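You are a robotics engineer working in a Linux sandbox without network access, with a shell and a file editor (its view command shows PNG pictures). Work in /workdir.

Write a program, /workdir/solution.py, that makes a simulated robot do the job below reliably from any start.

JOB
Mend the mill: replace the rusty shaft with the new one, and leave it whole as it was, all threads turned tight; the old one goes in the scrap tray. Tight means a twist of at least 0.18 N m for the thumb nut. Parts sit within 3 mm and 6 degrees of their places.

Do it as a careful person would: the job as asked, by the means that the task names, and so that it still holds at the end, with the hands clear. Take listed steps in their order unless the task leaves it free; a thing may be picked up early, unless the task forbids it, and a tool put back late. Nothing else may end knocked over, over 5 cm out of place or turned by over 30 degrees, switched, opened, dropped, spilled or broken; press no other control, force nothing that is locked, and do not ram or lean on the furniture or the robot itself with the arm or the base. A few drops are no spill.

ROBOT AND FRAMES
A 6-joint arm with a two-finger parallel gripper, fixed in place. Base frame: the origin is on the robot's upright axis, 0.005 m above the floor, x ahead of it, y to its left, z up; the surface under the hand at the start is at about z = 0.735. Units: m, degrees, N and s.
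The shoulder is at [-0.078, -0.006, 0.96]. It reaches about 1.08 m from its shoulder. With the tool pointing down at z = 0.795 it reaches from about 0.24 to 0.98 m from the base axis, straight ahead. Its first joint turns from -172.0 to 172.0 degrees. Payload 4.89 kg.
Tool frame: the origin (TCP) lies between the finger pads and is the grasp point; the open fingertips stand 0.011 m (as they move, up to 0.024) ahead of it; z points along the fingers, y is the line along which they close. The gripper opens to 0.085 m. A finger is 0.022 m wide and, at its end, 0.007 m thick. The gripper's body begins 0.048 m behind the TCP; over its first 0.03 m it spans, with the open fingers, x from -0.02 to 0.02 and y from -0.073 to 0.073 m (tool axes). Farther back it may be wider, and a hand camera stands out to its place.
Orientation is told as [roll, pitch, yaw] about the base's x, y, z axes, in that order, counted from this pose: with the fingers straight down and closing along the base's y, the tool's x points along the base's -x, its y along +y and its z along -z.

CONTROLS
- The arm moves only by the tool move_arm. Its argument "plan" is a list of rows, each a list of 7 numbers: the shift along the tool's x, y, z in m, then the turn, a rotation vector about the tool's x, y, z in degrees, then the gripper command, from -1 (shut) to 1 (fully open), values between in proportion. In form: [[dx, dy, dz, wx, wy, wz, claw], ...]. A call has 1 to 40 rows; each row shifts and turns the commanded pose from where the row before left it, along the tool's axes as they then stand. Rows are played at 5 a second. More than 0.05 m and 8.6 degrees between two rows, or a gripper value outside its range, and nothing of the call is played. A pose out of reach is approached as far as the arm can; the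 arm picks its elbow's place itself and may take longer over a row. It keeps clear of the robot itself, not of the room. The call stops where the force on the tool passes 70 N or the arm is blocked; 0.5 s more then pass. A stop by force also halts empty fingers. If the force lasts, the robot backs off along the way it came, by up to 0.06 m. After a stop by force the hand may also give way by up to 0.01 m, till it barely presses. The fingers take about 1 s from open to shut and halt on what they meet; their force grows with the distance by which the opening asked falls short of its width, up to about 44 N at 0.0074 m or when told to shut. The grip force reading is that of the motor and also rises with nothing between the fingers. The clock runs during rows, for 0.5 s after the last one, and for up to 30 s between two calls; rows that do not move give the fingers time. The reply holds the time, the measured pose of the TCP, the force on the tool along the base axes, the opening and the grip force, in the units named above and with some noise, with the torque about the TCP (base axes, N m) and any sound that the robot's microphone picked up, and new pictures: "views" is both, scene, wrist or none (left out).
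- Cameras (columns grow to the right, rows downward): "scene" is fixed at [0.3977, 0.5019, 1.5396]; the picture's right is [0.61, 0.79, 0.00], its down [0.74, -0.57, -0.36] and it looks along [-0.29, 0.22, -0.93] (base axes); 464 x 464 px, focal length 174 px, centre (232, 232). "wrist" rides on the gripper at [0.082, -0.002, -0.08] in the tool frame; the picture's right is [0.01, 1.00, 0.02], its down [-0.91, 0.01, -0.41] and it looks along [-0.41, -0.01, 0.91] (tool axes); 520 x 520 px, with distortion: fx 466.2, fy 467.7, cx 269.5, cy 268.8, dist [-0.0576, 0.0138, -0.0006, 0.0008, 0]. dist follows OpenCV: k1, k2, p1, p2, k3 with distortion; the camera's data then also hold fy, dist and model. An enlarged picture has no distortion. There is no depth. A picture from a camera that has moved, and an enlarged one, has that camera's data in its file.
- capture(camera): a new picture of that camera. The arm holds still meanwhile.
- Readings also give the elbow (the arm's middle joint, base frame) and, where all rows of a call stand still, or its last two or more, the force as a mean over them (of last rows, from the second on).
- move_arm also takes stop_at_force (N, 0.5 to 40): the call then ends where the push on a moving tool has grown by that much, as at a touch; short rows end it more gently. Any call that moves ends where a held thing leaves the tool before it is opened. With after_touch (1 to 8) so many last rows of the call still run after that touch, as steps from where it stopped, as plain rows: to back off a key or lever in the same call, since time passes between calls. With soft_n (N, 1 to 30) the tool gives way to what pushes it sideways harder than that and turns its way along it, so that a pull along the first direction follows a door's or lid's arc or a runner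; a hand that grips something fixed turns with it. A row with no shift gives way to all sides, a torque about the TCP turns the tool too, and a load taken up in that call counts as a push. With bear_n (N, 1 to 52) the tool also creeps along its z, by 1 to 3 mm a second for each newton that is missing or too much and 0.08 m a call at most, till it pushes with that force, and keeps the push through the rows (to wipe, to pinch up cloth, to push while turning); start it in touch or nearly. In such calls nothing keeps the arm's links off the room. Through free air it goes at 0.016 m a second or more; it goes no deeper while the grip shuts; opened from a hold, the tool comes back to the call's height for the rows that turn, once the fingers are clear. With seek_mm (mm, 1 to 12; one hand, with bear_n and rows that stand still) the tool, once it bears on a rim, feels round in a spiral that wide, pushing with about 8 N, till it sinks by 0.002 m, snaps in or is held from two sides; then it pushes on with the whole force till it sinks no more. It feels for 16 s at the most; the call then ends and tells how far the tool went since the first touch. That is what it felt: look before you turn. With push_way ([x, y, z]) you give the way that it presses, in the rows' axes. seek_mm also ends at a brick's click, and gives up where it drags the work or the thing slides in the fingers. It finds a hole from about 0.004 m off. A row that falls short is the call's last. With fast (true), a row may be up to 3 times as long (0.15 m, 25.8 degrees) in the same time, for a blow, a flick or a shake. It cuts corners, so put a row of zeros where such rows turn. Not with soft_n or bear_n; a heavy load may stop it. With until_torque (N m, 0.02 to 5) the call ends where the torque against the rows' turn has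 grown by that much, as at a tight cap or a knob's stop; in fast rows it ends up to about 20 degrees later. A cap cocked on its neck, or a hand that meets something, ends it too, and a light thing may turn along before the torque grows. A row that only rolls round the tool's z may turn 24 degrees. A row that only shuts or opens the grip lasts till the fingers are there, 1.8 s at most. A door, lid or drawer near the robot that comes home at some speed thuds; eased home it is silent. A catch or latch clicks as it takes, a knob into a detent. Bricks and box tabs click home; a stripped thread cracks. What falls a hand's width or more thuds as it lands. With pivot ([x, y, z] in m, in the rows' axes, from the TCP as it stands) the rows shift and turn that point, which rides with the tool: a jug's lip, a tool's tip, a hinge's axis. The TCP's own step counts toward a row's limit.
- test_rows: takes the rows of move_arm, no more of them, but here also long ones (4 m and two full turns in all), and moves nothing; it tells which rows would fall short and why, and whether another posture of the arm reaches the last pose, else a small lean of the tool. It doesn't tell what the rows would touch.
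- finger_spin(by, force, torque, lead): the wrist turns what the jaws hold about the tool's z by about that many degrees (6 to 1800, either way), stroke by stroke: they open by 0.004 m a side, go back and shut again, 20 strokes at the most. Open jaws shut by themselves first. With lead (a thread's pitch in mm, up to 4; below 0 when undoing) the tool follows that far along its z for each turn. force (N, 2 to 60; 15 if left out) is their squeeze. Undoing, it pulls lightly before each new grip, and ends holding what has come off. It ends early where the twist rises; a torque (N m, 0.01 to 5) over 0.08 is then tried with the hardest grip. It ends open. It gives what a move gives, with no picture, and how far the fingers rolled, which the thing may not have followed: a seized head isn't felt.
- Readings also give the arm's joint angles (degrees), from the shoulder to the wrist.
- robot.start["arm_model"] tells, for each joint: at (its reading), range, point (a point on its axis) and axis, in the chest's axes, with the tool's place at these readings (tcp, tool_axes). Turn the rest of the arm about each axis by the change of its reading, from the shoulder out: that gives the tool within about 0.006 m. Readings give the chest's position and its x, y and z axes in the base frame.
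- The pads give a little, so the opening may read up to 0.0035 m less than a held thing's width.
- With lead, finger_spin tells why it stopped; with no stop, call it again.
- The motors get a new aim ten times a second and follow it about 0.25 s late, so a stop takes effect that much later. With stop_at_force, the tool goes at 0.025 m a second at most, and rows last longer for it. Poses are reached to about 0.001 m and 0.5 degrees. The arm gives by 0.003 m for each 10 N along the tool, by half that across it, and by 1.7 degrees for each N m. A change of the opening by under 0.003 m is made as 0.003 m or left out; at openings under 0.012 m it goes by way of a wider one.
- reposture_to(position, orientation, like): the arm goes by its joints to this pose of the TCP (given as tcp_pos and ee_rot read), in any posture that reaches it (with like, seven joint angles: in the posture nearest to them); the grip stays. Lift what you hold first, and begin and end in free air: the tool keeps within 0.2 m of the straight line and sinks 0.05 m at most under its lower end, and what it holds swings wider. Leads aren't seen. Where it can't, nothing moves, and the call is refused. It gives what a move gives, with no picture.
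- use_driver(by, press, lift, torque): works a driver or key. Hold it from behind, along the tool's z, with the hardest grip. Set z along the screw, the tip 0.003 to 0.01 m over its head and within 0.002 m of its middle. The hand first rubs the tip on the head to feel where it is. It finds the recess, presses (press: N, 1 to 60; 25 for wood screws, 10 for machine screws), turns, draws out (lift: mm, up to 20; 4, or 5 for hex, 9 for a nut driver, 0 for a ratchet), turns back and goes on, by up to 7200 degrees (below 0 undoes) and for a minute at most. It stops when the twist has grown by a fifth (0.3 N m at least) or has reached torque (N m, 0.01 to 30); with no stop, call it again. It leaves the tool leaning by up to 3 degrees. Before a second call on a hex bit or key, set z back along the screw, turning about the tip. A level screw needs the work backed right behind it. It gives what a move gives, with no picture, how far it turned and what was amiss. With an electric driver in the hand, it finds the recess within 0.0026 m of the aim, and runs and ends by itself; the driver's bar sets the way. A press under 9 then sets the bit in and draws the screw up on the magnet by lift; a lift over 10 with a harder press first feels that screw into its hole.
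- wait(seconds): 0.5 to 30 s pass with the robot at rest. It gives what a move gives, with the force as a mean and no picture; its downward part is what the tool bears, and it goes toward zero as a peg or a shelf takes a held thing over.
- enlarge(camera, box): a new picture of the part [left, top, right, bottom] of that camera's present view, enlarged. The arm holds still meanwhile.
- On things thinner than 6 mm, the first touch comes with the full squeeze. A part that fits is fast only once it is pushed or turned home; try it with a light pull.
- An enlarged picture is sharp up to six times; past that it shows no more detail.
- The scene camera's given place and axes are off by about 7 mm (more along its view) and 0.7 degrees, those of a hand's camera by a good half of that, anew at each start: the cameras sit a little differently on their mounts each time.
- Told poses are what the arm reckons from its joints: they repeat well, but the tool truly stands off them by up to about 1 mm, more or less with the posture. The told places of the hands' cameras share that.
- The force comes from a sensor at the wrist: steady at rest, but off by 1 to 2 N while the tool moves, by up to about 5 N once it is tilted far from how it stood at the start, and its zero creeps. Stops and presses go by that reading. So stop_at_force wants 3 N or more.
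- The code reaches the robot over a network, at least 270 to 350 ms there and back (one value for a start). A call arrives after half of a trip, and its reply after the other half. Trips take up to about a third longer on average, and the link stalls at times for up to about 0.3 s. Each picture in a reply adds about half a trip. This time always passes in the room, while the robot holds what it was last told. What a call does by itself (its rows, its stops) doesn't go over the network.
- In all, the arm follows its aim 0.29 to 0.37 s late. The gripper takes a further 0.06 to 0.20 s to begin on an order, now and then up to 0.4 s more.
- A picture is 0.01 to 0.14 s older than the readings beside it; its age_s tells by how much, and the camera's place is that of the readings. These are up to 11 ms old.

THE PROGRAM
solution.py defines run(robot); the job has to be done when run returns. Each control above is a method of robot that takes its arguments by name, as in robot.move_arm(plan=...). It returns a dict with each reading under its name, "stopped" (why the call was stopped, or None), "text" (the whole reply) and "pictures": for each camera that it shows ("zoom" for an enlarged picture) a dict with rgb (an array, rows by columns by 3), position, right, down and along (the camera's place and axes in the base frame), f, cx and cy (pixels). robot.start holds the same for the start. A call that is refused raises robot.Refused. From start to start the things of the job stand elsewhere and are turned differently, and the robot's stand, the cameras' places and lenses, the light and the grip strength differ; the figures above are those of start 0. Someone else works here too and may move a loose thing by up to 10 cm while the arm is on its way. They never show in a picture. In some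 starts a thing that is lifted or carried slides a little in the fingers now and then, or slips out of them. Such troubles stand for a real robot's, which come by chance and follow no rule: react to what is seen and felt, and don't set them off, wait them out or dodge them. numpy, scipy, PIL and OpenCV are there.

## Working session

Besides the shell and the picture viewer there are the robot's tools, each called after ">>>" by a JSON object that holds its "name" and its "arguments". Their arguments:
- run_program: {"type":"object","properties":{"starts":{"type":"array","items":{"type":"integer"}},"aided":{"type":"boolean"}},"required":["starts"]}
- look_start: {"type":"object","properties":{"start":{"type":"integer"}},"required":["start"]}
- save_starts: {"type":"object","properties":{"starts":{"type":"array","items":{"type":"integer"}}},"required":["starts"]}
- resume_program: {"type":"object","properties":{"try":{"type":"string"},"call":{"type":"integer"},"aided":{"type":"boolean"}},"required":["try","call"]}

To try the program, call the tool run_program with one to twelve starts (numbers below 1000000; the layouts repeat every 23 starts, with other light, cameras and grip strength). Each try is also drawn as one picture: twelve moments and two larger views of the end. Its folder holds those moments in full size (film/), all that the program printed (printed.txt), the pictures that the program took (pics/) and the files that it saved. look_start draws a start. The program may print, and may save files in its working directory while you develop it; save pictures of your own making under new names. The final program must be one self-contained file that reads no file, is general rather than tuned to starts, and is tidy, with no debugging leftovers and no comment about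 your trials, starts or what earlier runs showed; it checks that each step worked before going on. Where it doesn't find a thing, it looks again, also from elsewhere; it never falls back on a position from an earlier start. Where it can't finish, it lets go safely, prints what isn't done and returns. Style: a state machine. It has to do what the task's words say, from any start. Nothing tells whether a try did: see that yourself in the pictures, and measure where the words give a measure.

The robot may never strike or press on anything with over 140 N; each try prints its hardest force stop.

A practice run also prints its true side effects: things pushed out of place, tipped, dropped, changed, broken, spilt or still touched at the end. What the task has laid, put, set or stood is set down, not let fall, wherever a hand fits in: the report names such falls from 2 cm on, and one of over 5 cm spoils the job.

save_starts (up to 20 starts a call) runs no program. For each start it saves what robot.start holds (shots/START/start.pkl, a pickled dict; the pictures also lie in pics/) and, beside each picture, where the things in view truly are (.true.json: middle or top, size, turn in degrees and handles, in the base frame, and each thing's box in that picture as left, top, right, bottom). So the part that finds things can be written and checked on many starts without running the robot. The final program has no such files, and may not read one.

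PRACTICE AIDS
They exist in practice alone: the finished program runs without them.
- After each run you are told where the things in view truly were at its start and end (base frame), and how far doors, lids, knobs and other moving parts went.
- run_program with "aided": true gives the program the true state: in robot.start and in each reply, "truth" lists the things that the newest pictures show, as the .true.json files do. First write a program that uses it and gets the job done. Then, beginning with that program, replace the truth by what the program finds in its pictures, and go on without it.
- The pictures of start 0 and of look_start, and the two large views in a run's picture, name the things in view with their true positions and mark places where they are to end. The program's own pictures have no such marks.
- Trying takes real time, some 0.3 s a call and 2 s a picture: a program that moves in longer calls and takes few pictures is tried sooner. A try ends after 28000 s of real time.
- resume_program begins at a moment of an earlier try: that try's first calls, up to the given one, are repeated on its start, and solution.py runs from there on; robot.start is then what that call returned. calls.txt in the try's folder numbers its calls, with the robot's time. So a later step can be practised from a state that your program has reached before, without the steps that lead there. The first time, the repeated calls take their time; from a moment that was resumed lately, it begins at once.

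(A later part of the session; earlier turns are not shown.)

View /tmp/m.png

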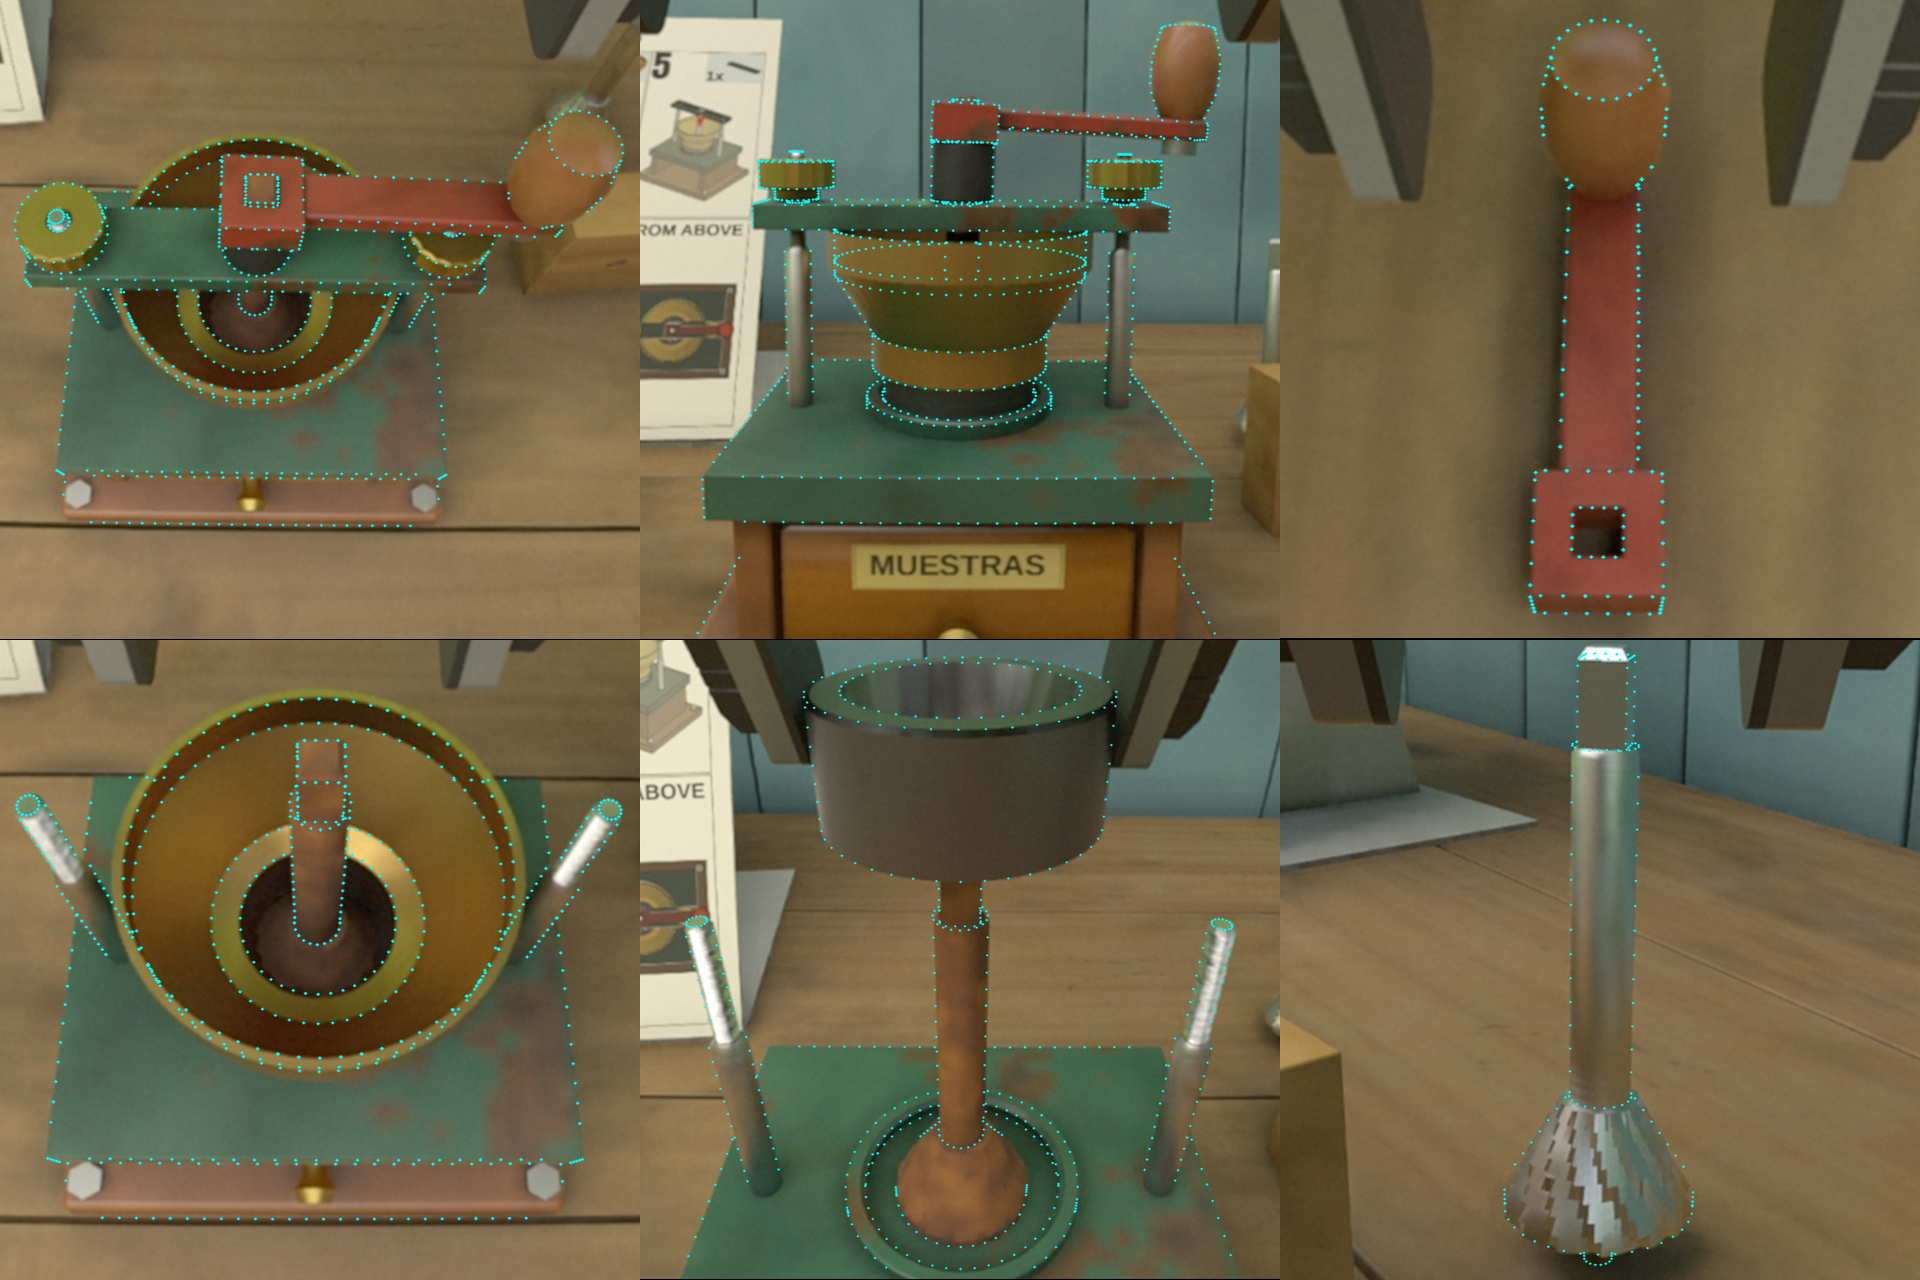

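```bash
cd /workdir && ls -la . dev src runs && cat src/10_geometry.py src/20_solids.py
```

```text
.:
total 44
drwxr-xr-x  8 agent agent 4096 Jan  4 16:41 .
drwxr-xr-x 22 root  root  4096 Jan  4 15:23 ..
drwxr-xr-x  2 agent agent 4096 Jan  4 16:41 dev
drwxr-xr-x  2 agent agent 4096 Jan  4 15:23 pics
drwxr-xr-x 24 agent agent 4096 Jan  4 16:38 runs
drwxr-xr-x 22 agent agent 4096 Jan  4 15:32 shots
-rw-r--r--  1 agent agent 4867 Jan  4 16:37 solution.py
drwxr-xr-x  2 agent agent 4096 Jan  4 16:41 src
drwxr-xr-x  3 agent agent 4096 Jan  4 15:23 start0

dev:
total 68
drwxr-xr-x 2 agent agent 4096 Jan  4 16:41 .
drwxr-xr-x 8 agent agent 4096 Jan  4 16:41 ..
-rw-r--r-- 1 agent agent 3744 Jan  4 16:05 base.py
-rw-r--r-- 1 agent agent 2578 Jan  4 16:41 dims.py
-rw-r--r-- 1 agent agent 1077 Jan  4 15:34 e1.py
-rw-r--r-- 1 agent agent 1797 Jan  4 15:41 e2.py
-rw-r--r-- 1 agent agent 1210 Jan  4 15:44 e3.py
-rw-r--r-- 1 agent agent 2278 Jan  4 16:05 e4.py
-rw-r--r-- 1 agent agent 2440 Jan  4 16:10 e5.py
-rw-r--r-- 1 agent agent 3282 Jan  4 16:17 e6.py
-rw-r--r-- 1 agent agent 2924 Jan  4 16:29 e7.py
-rw-r--r-- 1 agent agent 1123 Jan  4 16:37 e8.py
-rwxr-xr-x 1 agent agent  174 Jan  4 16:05 last.sh
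-rw-r--r-- 1 agent agent 1312 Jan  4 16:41 lib.py
-rw-r--r-- 1 agent agent  600 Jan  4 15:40 m.py
-rw-r--r-- 1 agent agent 4823 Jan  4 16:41 measure.py

runs:
total 96
drwxr-xr-x 24 agent agent 4096 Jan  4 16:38 .
drwxr-xr-x  8 agent agent 4096 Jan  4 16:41 ..
drwxr-xr-x  3 agent agent 4096 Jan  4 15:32 002_start1
drwxr-xr-x  4 agent agent 4096 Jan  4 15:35 003_start0
drwxr-xr-x  4 agent agent 4096 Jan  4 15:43 004_start0
drwxr-xr-x  4 agent agent 4096 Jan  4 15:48 005_start0
drwxr-xr-x  4 agent agent 4096 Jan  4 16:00 006_start0
drwxr-xr-x  4 agent agent 4096 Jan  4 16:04 007_start0
drwxr-xr-x  4 agent agent 4096 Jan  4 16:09 008_start0
drwxr-xr-x  4 agent agent 4096 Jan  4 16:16 009_start0
drwxr-xr-x  4 agent agent 4096 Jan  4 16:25 010_start0
drwxr-xr-x  4 agent agent 4096 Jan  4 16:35 011_start0
drwxr-xr-x  4 agent agent 4096 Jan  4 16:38 012_start0
drwxr-xr-x  4 agent agent 4096 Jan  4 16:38 012_start1
drwxr-xr-x  4 agent agent 4096 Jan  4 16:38 012_start11
drwxr-xr-x  4 agent agent 4096 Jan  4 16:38 012_start12
drwxr-xr-x  4 agent agent 4096 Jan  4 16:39 012_start13
drwxr-xr-x  4 agent agent 4096 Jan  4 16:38 012_start17
drwxr-xr-x  4 agent agent 4096 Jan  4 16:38 012_start19
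drwxr-xr-x  4 agent agent 4096 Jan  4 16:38 012_start3
drwxr-xr-x  4 agent agent 4096 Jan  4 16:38 012_start35
drwxr-xr-x  4 agent agent 4096 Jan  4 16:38 012_start4
drwxr-xr-x  4 agent agent 4096 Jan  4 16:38 012_start5
drwxr-xr-x  4 agent agent 4096 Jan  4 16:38 012_start8

src:
total 28
drwxr-xr-x 2 agent agent 4096 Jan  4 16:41 .
drwxr-xr-x 8 agent agent 4096 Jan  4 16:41 ..
-rw-r--r-- 1 agent agent 2315 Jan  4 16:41 10_geometry.py
-rw-r--r-- 1 agent agent 5459 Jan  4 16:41 20_solids.py
-rw-r--r-- 1 agent agent 6086 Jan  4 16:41 40_fitting.py
"""Mend the mill: take it apart, change the shaft, and build it up again.

Things are found by fitting outline models to the wrist camera's pictures. Poses are 4 x 4
matrices in the base frame (metres); the models are drawn in millimetres and scaled to the mill
that is seen.
"""
import itertools

import cv2
import numpy as np
from scipy import ndimage
from scipy.spatial.transform import Rotation

MM = 0.001
UP = np.array([0.0, 0.0, 1.0])


# ---------------------------------------------------------------------------------- geometry

def shift(x=0.0, y=0.0, z=0.0):
    pose = np.eye(4)
    pose[:3, 3] = x, y, z
    return pose


def turn(x=0.0, y=0.0, z=0.0):
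    """The pose turned by a rotation vector in degrees."""
    pose = np.eye(4)
    pose[:3, :3] = cv2.Rodrigues(np.radians([x, y, z], dtype=float))[0]
    return pose


def nudge(step):
    """The pose for a shift (m) followed by a rotation vector (degrees)."""
    return shift(*step[:3]) @ turn(*step[3:6])


def scaled(pose, factor):
    return pose @ np.diag([factor, factor, factor, 1.0])


def inv(pose):
    return np.linalg.inv(pose)


def apply(pose, points):
    return np.asarray(points, float) @ pose[:3, :3].T + pose[:3, 3]


def at(pose, position):
    """The same orientation at another position."""
    pose = pose.copy()
    pose[:3, 3] = position
    return pose


def rotvec(pose):
    return Rotation.from_matrix(pose[:3, :3]).as_rotvec(degrees=True)


def wrap(angle, period=360.0):
    return (angle + period / 2) % period - period / 2


def heading(vector):
    return float(np.degrees(np.arctan2(vector[1], vector[0])))


def tilt(pose):
    return float(np.degrees(np.arccos(np.clip(pose[2, 2], -1, 1))))


def apart(a, b):
    """The level distance between two poses."""
    return float(np.hypot(*(a[:2, 3] - b[:2, 3])))


def down(yaw=0.0, lean=0.0):
    """The tool pointing down with its camera looking along yaw; lean swings the tips forward."""
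    return turn(z=yaw) @ turn(y=180.0 - lean)


def tool_pose(reply):
    roll, pitch, yaw = reply["ee_rot"]
    return shift(*reply["tcp_pos"]) @ turn(z=yaw) @ turn(y=pitch) @ turn(x=roll) @ down()


def finger_reach(width):
    """How far the fingertips stand ahead of the TCP at an opening."""
    return np.sqrt(0.05715 ** 2 - (width / 2 - 0.0055) ** 2) - 0.03295


# ------------------------------------------------------------------------------------ solids

def line_samples(a, b):
    """Rows of (point, direction) along a straight edge."""
    a, b = np.array(a, float), np.array(b, float)
    length = np.linalg.norm(b - a)
    share = np.linspace(0.15, 0.85, 4) if length < 12 else np.linspace(0.08, 0.92, 4 + int(length / 7.3))
    return np.c_[a + share[:, None] * (b - a), np.tile((b - a) / length, (len(share), 1))]


def circle_samples(radius, z, x=0.0):
    angle = np.linspace(0, 2 * np.pi, 16 + 4 * int(radius / 3.3), endpoint=False)
    c, s = np.cos(angle), np.sin(angle)
    return np.c_[x + radius * c, radius * s, z + 0 * c, -s, c, 0 * c]


def rectangle_samples(hx, hy, z, x=0.0):
    corners = [(x - hx, -hy, z), (x + hx, -hy, z), (x + hx, hy, z), (x - hx, hy, z)]
    return np.vstack([line_samples(corners[i - 1], corners[i]) for i in range(4)])


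class Box:
    """A block with half sides hx and hy between two heights, centred at x."""

    def __init__(self, hx, hy, z0, z1, x=0.0, y=0.0, outline=True):
        self.low, self.high = np.array([x - hx, y - hy, z0]), np.array([x + hx, y + hy, z1])
        self.sharp = np.zeros((0, 6))
        if outline:
            uprights = [line_samples((x + i * hx, j * hy, z0), (x + i * hx, j * hy, z1))
                        for i in (-1, 1) for j in (-1, 1)]
            self.sharp = np.vstack([rectangle_samples(hx, hy, z, x) for z in (z0, z1)] + uprights)
            self.sharp[:, 1] += y

    def edges(self, eye):
        return self.sharp

    def span(self, points, eye, margin):
        """Where the rays from the points to the eye enter and leave the bounds, as shares."""
        ray = eye - points
        ray[ray == 0] = 1e-9
        a, b = (self.low - margin - points) / ray, (self.high + margin - points) / ray
        return np.minimum(a, b).max(axis=1).clip(0), np.maximum(a, b).min(axis=1).clip(None, 1)

    def hides(self, points, eye):
        enter, leave = self.span(points, eye, -0.15)
        return enter < leave

    def distance(self, points):
        return np.linalg.norm(np.maximum(self.low - points, points - self.high).clip(0), axis=1)


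class Lathe(Box):
    """A turned part on an upright axis at x, given by its section's (radius, height) corners."""
    CELL = 0.25

    def __init__(self, section, rims=(), x=0.0):
        self.section, self.axis = np.array(section, float), np.array([x, 0.0, 0.0])
        self.radius = self.section[:, 0].max()
        z0, z1 = self.section[:, 1].min(), self.section[:, 1].max()
        super().__init__(self.radius, self.radius, z0, z1, x, outline=False)
        self.sharp = np.vstack([self.sharp] + [circle_samples(*section[i], x) for i in rims])
        cells = np.zeros((int((z1 - z0) / self.CELL) + 6, int(self.radius / self.CELL) + 4), np.uint8)
        corners = (self.section - [0, z0]) / self.CELL + [0, 2]
        cv2.fillPoly(cells, [np.round(corners).astype(np.int32)], 1)
        self.cells = cv2.erode(cells, np.ones((3, 3), np.uint8)).astype(bool)

    def edges(self, eye):
        """The sharp rims and the outer faces' silhouettes as seen from the eye."""
        eye = eye - self.axis
        samples = [self.sharp]
        for (r0, z0), (r1, z1) in zip(self.section, self.section[1:]):
            if z1 - z0 < 3:
                continue
            cosine = (r0 + (r1 - r0) * (eye[2] - z0) / (z1 - z0)) / (np.hypot(*eye[:2]) + 1e-9)
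            if abs(cosine) < 0.95:
                for side in (-1, 1):
                    angle = np.arctan2(eye[1], eye[0]) + side * np.arccos(cosine)
                    out = np.array([np.cos(angle), np.sin(angle), 0.0])
                    samples.append(line_samples(self.axis + r0 * out + z0 * UP,
                                                self.axis + r1 * out + z1 * UP))
        return np.vstack(samples)

    def hides(self, points, eye):
        enter, leave = self.span(points, eye, 0.0)
        hidden = enter < leave
        if hidden.any():
            start = points[hidden]
            share = np.linspace(enter[hidden], leave[hidden], 8 + int(self.radius))[..., None]
            probe = start + share * (eye - start) - self.axis
            column = np.round(np.hypot(probe[..., 0], probe[..., 1]) / self.CELL).astype(int)
            row = np.round((probe[..., 2] - self.low[2]) / self.CELL).astype(int) + 2
            hidden[hidden] = self.cells[row, column.clip(0, self.cells.shape[1] - 1)].any(axis=0)
        return hidden

    def distance(self, points):
        across = np.hypot(points[:, 0] - self.axis[0], points[:, 1]) - self.radius
        along = np.maximum(self.low[2] - points[:, 2], points[:, 2] - self.high[2])
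        return np.hypot(across.clip(0), along.clip(0))


class Shape:
    """Solids and further marked edges (holes, chamfers) in one frame."""

    def __init__(self, *solids, marks=()):
        self.solids, self.marks = solids, list(marks)
        self.low = np.min([solid.low for solid in solids], axis=0)
        self.high = np.max([solid.high for solid in solids], axis=0)
        self.middle = (self.low + self.high) / 2

    def edges(self, eye):
        return np.vstack([solid.edges(eye) for solid in self.solids] + self.marks)

    def hides(self, points, eye):
        return np.any([solid.hides(points, eye) for solid in self.solids], axis=0)

    def distance(self, points):
        return np.min([solid.distance(points) for solid in self.solids], axis=0)
```

```bash
cd /workdir && cat src/40_fitting.py dev/dims.py dev/lib.py dev/measure.py
```

```text
# ----------------------------------------------------------------------------------- fitting

class View:
    """A picture from the wrist camera with the pose and opening of the hand that took it.

    mount is the small correction, in the tool frame, of the camera's told place.
    """

    def __init__(self, picture, tool, width, mount):
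        self.rgb, self.tool, self.width = picture["rgb"], tool, width
        told = np.eye(4)
        told[:3] = np.array([picture[key] for key in ("right", "down", "along", "position")]).T
        self.told = inv(tool) @ told
        self.focal = np.array([picture["f"], picture.get("fy", picture["f"])])
        self.centre = np.array([picture["cx"], picture["cy"]]) - 0.5
        self.lens = picture.get("dist", np.zeros(5))
        self.size = np.array(self.rgb.shape[1::-1])
        self.tone = np.log(cv2.GaussianBlur(self.rgb.astype(np.float32), (0, 0), 0.7) + 20)
        self.remount(mount)

    def remount(self, mount):
        self.camera = self.tool @ mount @ self.told
        self.inward = inv(self.camera)
        self.eye = self.camera[:3, 3]

    def project(self, points):
        local = apply(self.inward, points)
        x, y = np.moveaxis((local[..., :2] / local[..., 2:].clip(1e-3)).clip(-1.5, 1.5), -1, 0)
        k1, k2, p1, p2, k3 = self.lens
        r2 = x * x + y * y
        swell = 1 + r2 * (k1 + r2 * (k2 + r2 * k3))
        bent = np.stack([x * swell + 2 * p1 * x * y + p2 * (r2 + 2 * x * x),
                         y * swell + 2 * p2 * x * y + p1 * (r2 + 2 * y * y)], axis=-1)
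        return bent * self.focal + self.centre

    def hand(self):
        """The two fingers as (shape, pose) bodies."""
        finger = shift(0, self.width / 2, finger_reach(self.width))
        return [(FINGER, scaled(self.tool @ turn(z=side) @ finger, MM)) for side in (0, 180)]

    def sees(self, points, bodies):
        """Which points lie in the picture, hidden by neither the bodies nor the hand."""
        pixels = self.project(points)
        seen = np.all((pixels > 3) & (pixels < self.size - 4), axis=1)
        for shape, pose in self.hand() + list(bodies):
            inward = inv(pose)
            seen[seen] = ~shape.hides(apply(inward, points[seen]), apply(inward, self.eye))
        return seen

    def outline(self, shape, pose, bodies):
        """A body's visible edge samples: model points, pixels and the pixels' normals."""
        samples = shape.edges(apply(inv(pose), self.eye))
        samples = samples[self.sees(apply(pose, samples[:, :3]), bodies)]
        pixels = self.project(apply(pose, samples[:, :3]))
        along = self.project(apply(pose, samples[:, :3] + 0.1 * samples[:, 3:])) - pixels
        along /= np.linalg.norm(along, axis=1, keepdims=True) + 1e-12
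        return samples[:, :3], pixels, along[:, ::-1] * [1, -1]

    def steps(self, pixels, normals, reach):
        """The colour steps across each edge sample: their offsets (px) and strengths (0 to 1)."""
        offsets = np.arange(-reach - 1.5, reach + 1.6, 0.5)
        across = pixels[:, None] + offsets[:, None] * normals[:, None]
        along = normals[:, None, ::-1] * [1, -1]
        profile = np.mean([sample(self.tone, across + k * along) for k in (-1.5, 0, 1.5)], axis=0)
        slope = np.linalg.norm(profile[:, 4:] - profile[:, :-4], axis=2) / 2
        before, middle, after = slope[:, :-2], slope[:, 1:-1], slope[:, 2:]
        peak = (middle > before) & (middle >= after)
        fine = 0.25 * (before - after) / np.minimum(before - 2 * middle + after, -1e-9)
        return offsets[3:-3] + fine * peak, peak * middle ** 2 / (middle ** 2 + 0.03 ** 2)


def sample(image, pixels):
    pixels = pixels.astype(np.float32)
    return cv2.remap(image, pixels[..., 0], pixels[..., 1], cv2.INTER_LINEAR,
                     borderMode=cv2.BORDER_REPLICATE)


def fit(views, model, spread, others=(), blur=(4.0, 2.5, 1.5, 1.0, 1.0)):
    """Fits a model's edges to the views, from coarse to fine.

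    model(x, view) gives the (shape, pose) bodies for the parameters x, which are expected within
    spread of zero. Returns x and the share of the visible edges that the pictures bear out.
    """
    spread = np.asarray(spread, float)
    free = np.flatnonzero(spread)
    x, support = np.zeros(len(spread)), 0.0
    for width in blur:
        slopes, offsets, strengths = [], [], []
        for view in views:
            bodies = model(x, view)
            outlines = [view.outline(shape, pose, bodies + list(others)) for shape, pose in bodies]
            pixels, normals = (np.vstack([outline[k] for outline in outlines]) for k in (1, 2))
            if not len(pixels):
                continue
            slope = []
            for i in free:
                moved = model(x + 0.01 * spread[i] * np.eye(len(x))[i], view)
                points = np.vstack([apply(body[1], line[0]) for body, line in zip(moved, outlines)])
                slope.append(((view.project(points) - pixels) * normals).sum(axis=1) / 0.01)
            offset, strength = view.steps(pixels, normals, np.ceil(2.5 * width))
            slopes.append(np.array(slope).T)
            offsets.append(offset)
            strengths.append(strength)
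        if sum(map(len, slopes)) < 12:
            return x, 0.0
        step, support = settle(np.vstack(slopes), np.vstack(offsets), np.vstack(strengths),
                               x[free] / spread[free], width)
        x[free] += step * spread[free]
    return x, support


def settle(slope, offset, strength, strain, width):
    """The parameter step that best lays edge samples on nearby colour steps, and its support."""
    step = np.zeros(len(strain))
    for _ in range(8):
        near = strength * np.exp(-0.5 * ((offset - (slope @ step)[:, None]) / width) ** 2)
        total = near.sum(axis=1) + 1e-9
        target = (near * offset).sum(axis=1) / total
        weighted = slope.T * (total / (total + 0.3) / width ** 2)
        step = np.linalg.solve(weighted @ slope + np.eye(len(step)), weighted @ target - strain)
    return step, float(near.max(axis=1).mean())


D=dict(bhx=84.,bhy=66.,bz=11.,phx=69.,phy=58.,pz0=61.,seat_o=31.,seat_i=27.3,seat_c=28.5,seat_z=79.,seat_z1=77.,hole=4.3,post=4.4,post_z=133.,stud=2.6,stud_z=161.,px=55.5,
 pin=3.4,cone_r=18.3,cone_z=14.,cone_r1=8.5,cone_z1=35.,stem=5.75,stem_z=102.5,sq=4.1,sq_z=116.6,sq_top=2.9,top=118.,
 ring=26.2,ring_h=23.2,ring_i=21.,
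 sk=30.,sk_z=12.,band_z=38.,hr=44.8,hh=47.,hi=41.6,hiz=38.,ledge_o=27.,ledge_i=21.,ledge_z=12.,
 bar_x=68.,bar_y=11.6,bar_h=8.9,bar_c=6.6,bar_e=3.6,
 boss=5.5,nut_z=4.7,nut_r=12.2,nut_h=13.6,nut_i=3.6,
 col=10.6,col_h=19.5,col_i=7.,
 hub=11.5,hub_h=14.5,kh=4.6,arm_y=6.85,arm_x=83.,arm_z0=4.,arm_z1=11.,kx=73.,kr=10.5,kr0=7.,kr1=7.,kz=44.,kzm=29.)
def shapes(d):
    g=type('d',(),d)
    post=lambda x: Lathe([(0,74),(g.post,74),(g.post,g.post_z),(g.stud,g.post_z+1),(g.stud,g.stud_z-.8),(g.stud-.6,g.stud_z),(0,g.stud_z)],[5],x)
    return dict(
    frame=Shape(Box(g.bhx,g.bhy,0,g.bz,outline=False),Box(62,52,11,g.pz0,outline=False),Box(g.phx,g.phy,g.pz0,74),
        Lathe([(g.seat_o,74),(g.seat_o,g.seat_z),(g.seat_c,g.seat_z),(g.seat_i,g.seat_z1),(g.seat_i,74)],[1,2,3]),post(-g.px),post(g.px),marks=[circle_samples(g.hole,74),rectangle_samples(g.bhx,g.bhy,g.bz)]),
    shaft=Shape(Lathe([(0,0),(g.pin,0),(g.pin,12),(0,12)],[1]),Lathe([(0,12),(g.cone_r,12),(g.cone_r,g.cone_z),(g.cone_r1,g.cone_z1),(0,g.cone_z1)],[1,3]),Lathe([(0,35),(g.stem,35),(g.stem,g.stem_z),(0,g.stem_z)],[2]),Box(g.sq,g.sq,g.stem_z,g.sq_z),marks=[rectangle_samples(g.sq_top,g.sq_top,g.top)]),
    ring=Shape(Lathe([(20,0),(g.ring,0),(g.ring,g.ring_h),(g.ring_i,g.ring_h),(15,9)],[1,2,3])),
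    hopper=Shape(Lathe([(27.3,0),(g.sk,0),(g.sk,g.sk_z),(g.hr,g.band_z),(g.hr,g.hh),(g.hi,g.hh),(g.hi,g.hiz),(g.ledge_o,g.ledge_z),(g.ledge_i,g.ledge_z),(g.ledge_i,8),(27.3,8)],[1,2,3,4,5,6,7,8])),
    bar=Shape(Box(g.bar_x,g.bar_y,0,g.bar_h),marks=[circle_samples(g.bar_c,g.bar_h),circle_samples(g.bar_e,g.bar_h,-g.px),circle_samples(g.bar_e,g.bar_h,g.px)]),
    nut=Shape(Lathe([(3,0),(g.boss,0),(g.boss,g.nut_z),(g.nut_r,g.nut_z),(g.nut_r,g.nut_h),(g.nut_i,g.nut_h)],[1,3,4,5])),
    collar=Shape(Lathe([(g.col_i,0),(g.col,0),(g.col,g.col_h),(g.col_i,g.col_h)],[1,2,3])),
    crank=Shape(Box(g.hub,g.hub,0,g.hub_h),Box((g.arm_x-10)/2,g.arm_y,g.arm_z0,g.arm_z1,(g.arm_x+10)/2),Lathe([(0,11),(g.kr0,11),(g.kr,g.kzm-5),(g.kr,g.kzm+5),(g.kr1,g.kz),(0,g.kz)],[4],g.kx),marks=[rectangle_samples(g.kh,g.kh,g.hub_h)]))
FINGER=Shape(Box(11.5,4.2,-38,.5,y=3.7,outline=False),Box(11.5,5,-38,-6,y=11,outline=False),Box(15,16,-58,-30,y=20,outline=False),Box(20,25,-90,-50,y=15,outline=False))
import json,pickle,glob,sys
from PIL import Image
for f in ('src/10_geometry.py','src/20_solids.py','dev/dims.py','src/40_fitting.py'): exec(open('/workdir/'+f).read())
np.set_printoptions(precision=3,suppress=True,linewidth=200)
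def overlay(view,bodies,others=(),k=2,crop=None):
    im=cv2.resize(view.rgb,None,fx=k,fy=k,interpolation=cv2.INTER_CUBIC)
    im=(255*(im/255.)**.75).astype(np.uint8); allp=[]
    for sh,po in bodies:
        _,px,n=view.outline(sh,po,list(bodies)+list(others)); allp.append(px)
        for p in px: cv2.circle(im,tuple(int(round(v)) for v in ((p+.5)*k-.5)*8),9,(0,255,255),-1,cv2.LINE_AA,3)
    if crop and sum(map(len,allp)):
        p=np.vstack(allp)*k; c=(p.min(0)+p.max(0))/2; h=min(im.shape[0]/2,(p.max(0)-p.min(0)).max()/2+crop); c=c.clip(h,im.shape[0]-h)
        im=im[int(c[1]-h):int(c[1]+h),int(c[0]-h):int(c[0]+h)]
    return np.ascontiguousarray(im[::-1,::-1])
def sheet(ims,cols,sz,out='/tmp/m.png',labels=None):
    W=Image.new('RGB',(cols*sz,-(-len(ims)//cols)*sz))
    for i,m in enumerate(ims):
        m=np.array(Image.fromarray(m).resize((sz,sz*m.shape[0]//m.shape[1]),Image.LANCZOS).convert('RGB'))
        if labels: cv2.putText(m,str(labels[i]),(3,14),0,.5,(255,255,0),1,cv2.LINE_AA)
        W.paste(Image.fromarray(m),(i%cols*sz,i//cols*sz))
    W.save(out)
exec(open('/workdir/dev/lib.py').read())
S=[r for r in pickle.load(open('runs/012_start0/shots.pkl','rb')) if 'wrist' in r['pictures']]
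X=np.mean([View(r['pictures']['wrist'],tool_pose(r),.085,np.eye(4)).told for r in S],0)
def load(run,n,w,kind='wrist'):
    f=f'runs/{run:03d}_start0/pics/{n:03d}_{kind}'; p=json.load(open(f+'.json')); p['rgb']=np.array(Image.open(f+'.png').convert('RGB'))
    C=np.eye(4); C[:3]=np.array([p[k] for k in ('right','down','along','position')]).T
    return View(p,C@inv(X),w,np.eye(4))
M=shift(.242,.732,.735)@turn(z=-38)
def W(x,y,z,yaw=-38): return shift(x,y,z)@turn(z=yaw)
I=dict(frame=('frame',M),shaft=('shaft',M@shift(z=.062)),shaft2=('shaft',M@shift(z=.062)),ring=('ring',M@shift(z=.074)),ring2=('ring',M@shift(z=.074)),hopper=('hopper',M@shift(z=.0893)),bar=('bar',M@shift(z=.1363)),
  nutA=('nut',M@shift(-.0555,0,.1455)),nutB=('nut',M@shift(.0555,0,.1462)),collar=('collar',M@shift(z=.1452)),collar2=('collar',M@shift(z=.1452)),crank=('crank',M@shift(.0005,0,.165)@turn(y=2.7)),
  crankT=('crank',W(.251-.0366*.788,.535+.0366*.616,.735)),collarT=('collar',W(.173,.595,.735)),nutT=('nut',W(.098,.692,.735)),nutU=('nut',W(.143,.659,.735)),barT=('bar',W(.185,.497,.735)),hopT=('hopper',W(.058,.613,.735)),ringT=('ring',W(.058,.774,.735)),
  ringH=('ring',W(.241,.731,.9217)),hopH=('hopper',W(.241,.731,.9243)),barH=('bar',W(.242,.732,.9262)),nutH=('nut',W(.198,.766,.9187)),colH=('collar',W(.243,.732,.929)),crankH=('crank',M@shift(-.0003,0,.195)@turn(y=2.7)),
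  new=('shaft',W(.465,.733,.735,-84)))
full='frame shaft ring hopper bar nutA nutB collar crank'
V=[(load(4,n,.085),full) for n in (2,6,10,14,17,21,25)]+[(View(r['pictures']['wrist'],tool_pose(r),.085,np.eye(4)),full) for r in S[6:10]]
V+=[(load(4,41,.04),full),(load(4,43,.0137),'frame hopper bar nutA nutB crankH collar2 shaft2'),(load(4,52,.04),'crankT'),(load(4,50,.04),'crankT'),(load(4,56,.04),'frame shaft2 hopper bar nutA nutB collar2 crankT'),(load(4,61,.0213),'colH'),(load(4,68,.04),'collarT crankT'),
 (load(8,49,.0249),'nutH'),(load(8,55,.036),'nutT'),(load(8,76,.036),'nutT nutU'),(load(8,77,.036),'frame shaft2 ring hopper bar'),(load(8,83,.0232),'barH nutT nutU'),(load(8,88,.04),'barT'),(load(8,89,.04),'frame shaft2 ring hopper'),(load(8,91,.04),'frame shaft2 ring hopper'),
 (load(8,97,.0036),'hopH barT nutT nutU'),(load(8,102,.02),'hopT'),(load(8,103,.02),'frame shaft2 ring2'),(load(8,104,.02),'frame shaft2 ring2'),(load(8,110,.0524),'frame shaft2 ringH'),(load(8,114,.066),'ringT'),(load(8,115,.066),'frame shaft2'),(load(8,117,.066),'frame shaft2'),
 (load(9,131,.03),'frame'),(load(9,132,.03,'zoom'),'frame'),(load(9,133,.03),'new'),(load(9,134,.03,'zoom'),'new'),(load(9,136,.03),'new')]
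names=list(I); keys=list(D)
def bodies(x,sh,who): return [(sh[I[n][0]],scaled(I[n][1]@nudge(x[6+6*names.index(n):][:6]),MM)) for n in who.split()]
spread=np.r_[[.004]*3,[.5]*3,np.concatenate([[.0006,.0006,.0003]+([.05,.05,.5] if n=='frame' or n[-1] in 'TU' or n=='new' else [.5,.5,.5]) for n in names]),[2.]*len(keys)]
nd=6+6*len(names); x=np.zeros(len(spread))
def dims(x): return {k:D[k]+x[nd+i] for i,k in enumerate(keys)}
for it,width in enumerate((10,8,6,5,4,3,3,2,2,1.5,1.5,1,1,1)):
    sh=shapes(dims(x)); J=[];O=[];G=[]
    alt=[shapes(dims(x+1e-4*spread[i]*np.eye(len(x))[i])) for i in range(nd,len(x))] if it>2 else []
    for v,who in (V if it>2 else V[:11]):
        v.remount(nudge(x[:6])); B=bodies(x,sh,who)
        for n,(s_,po) in zip(who.split(),B):
            eye=apply(inv(po),v.eye); e=s_.edges(eye); vis=v.sees(apply(po,e[:,:3]),B)
            if not vis.any(): continue
            P,px,nr=v.outline(s_,po,B); j=np.zeros((len(P),len(x)))
            for i in range(6):
                v.remount(nudge((x+1e-3*spread[i]*np.eye(len(x))[i])[:6])); j[:,i]=((v.project(apply(po,P))-px)*nr).sum(1)/1e-3
            v.remount(nudge(x[:6]))
            for i in range(6+6*names.index(n),12+6*names.index(n)):
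                p2=bodies(x+1e-3*spread[i]*np.eye(len(x))[i],sh,n)[0][1]; j[:,i]=((v.project(apply(p2,P))-px)*nr).sum(1)/1e-3
            for i,a in enumerate(alt):
                e2=a[I[n][0]].edges(eye)
                if e2.shape==e.shape and np.abs(e2-e).max()>0: j[:,nd+i]=((v.project(apply(po,e2[vis,:3]))-px)*nr).sum(1)/1e-4
            o,g=v.steps(px,nr,np.ceil(2.5*width)); J.append(j);O.append(o);G.append(g)
    st,sup=settle(np.vstack(J),np.vstack(O),np.vstack(G),x/spread,width); x+=st*spread
    print(width,round(sup,3),x[:3]*1000,x[3:6])
print({k:round(float(v),2) for k,v in dims(x).items()})
for n in names:
    y=x[6+6*names.index(n):][:6]; print(n,np.round(y[:3]*1000,2),np.round(y[3:],1),end='; ')
sh=shapes(dims(x)); ims=[]
for k in (0,4,13,24,30,37):
    v,who=V[k]; v.remount(nudge(x[:6])); ims.append(overlay(v,bodies(x,sh,who),crop=20))
sheet(ims,3,640)
```

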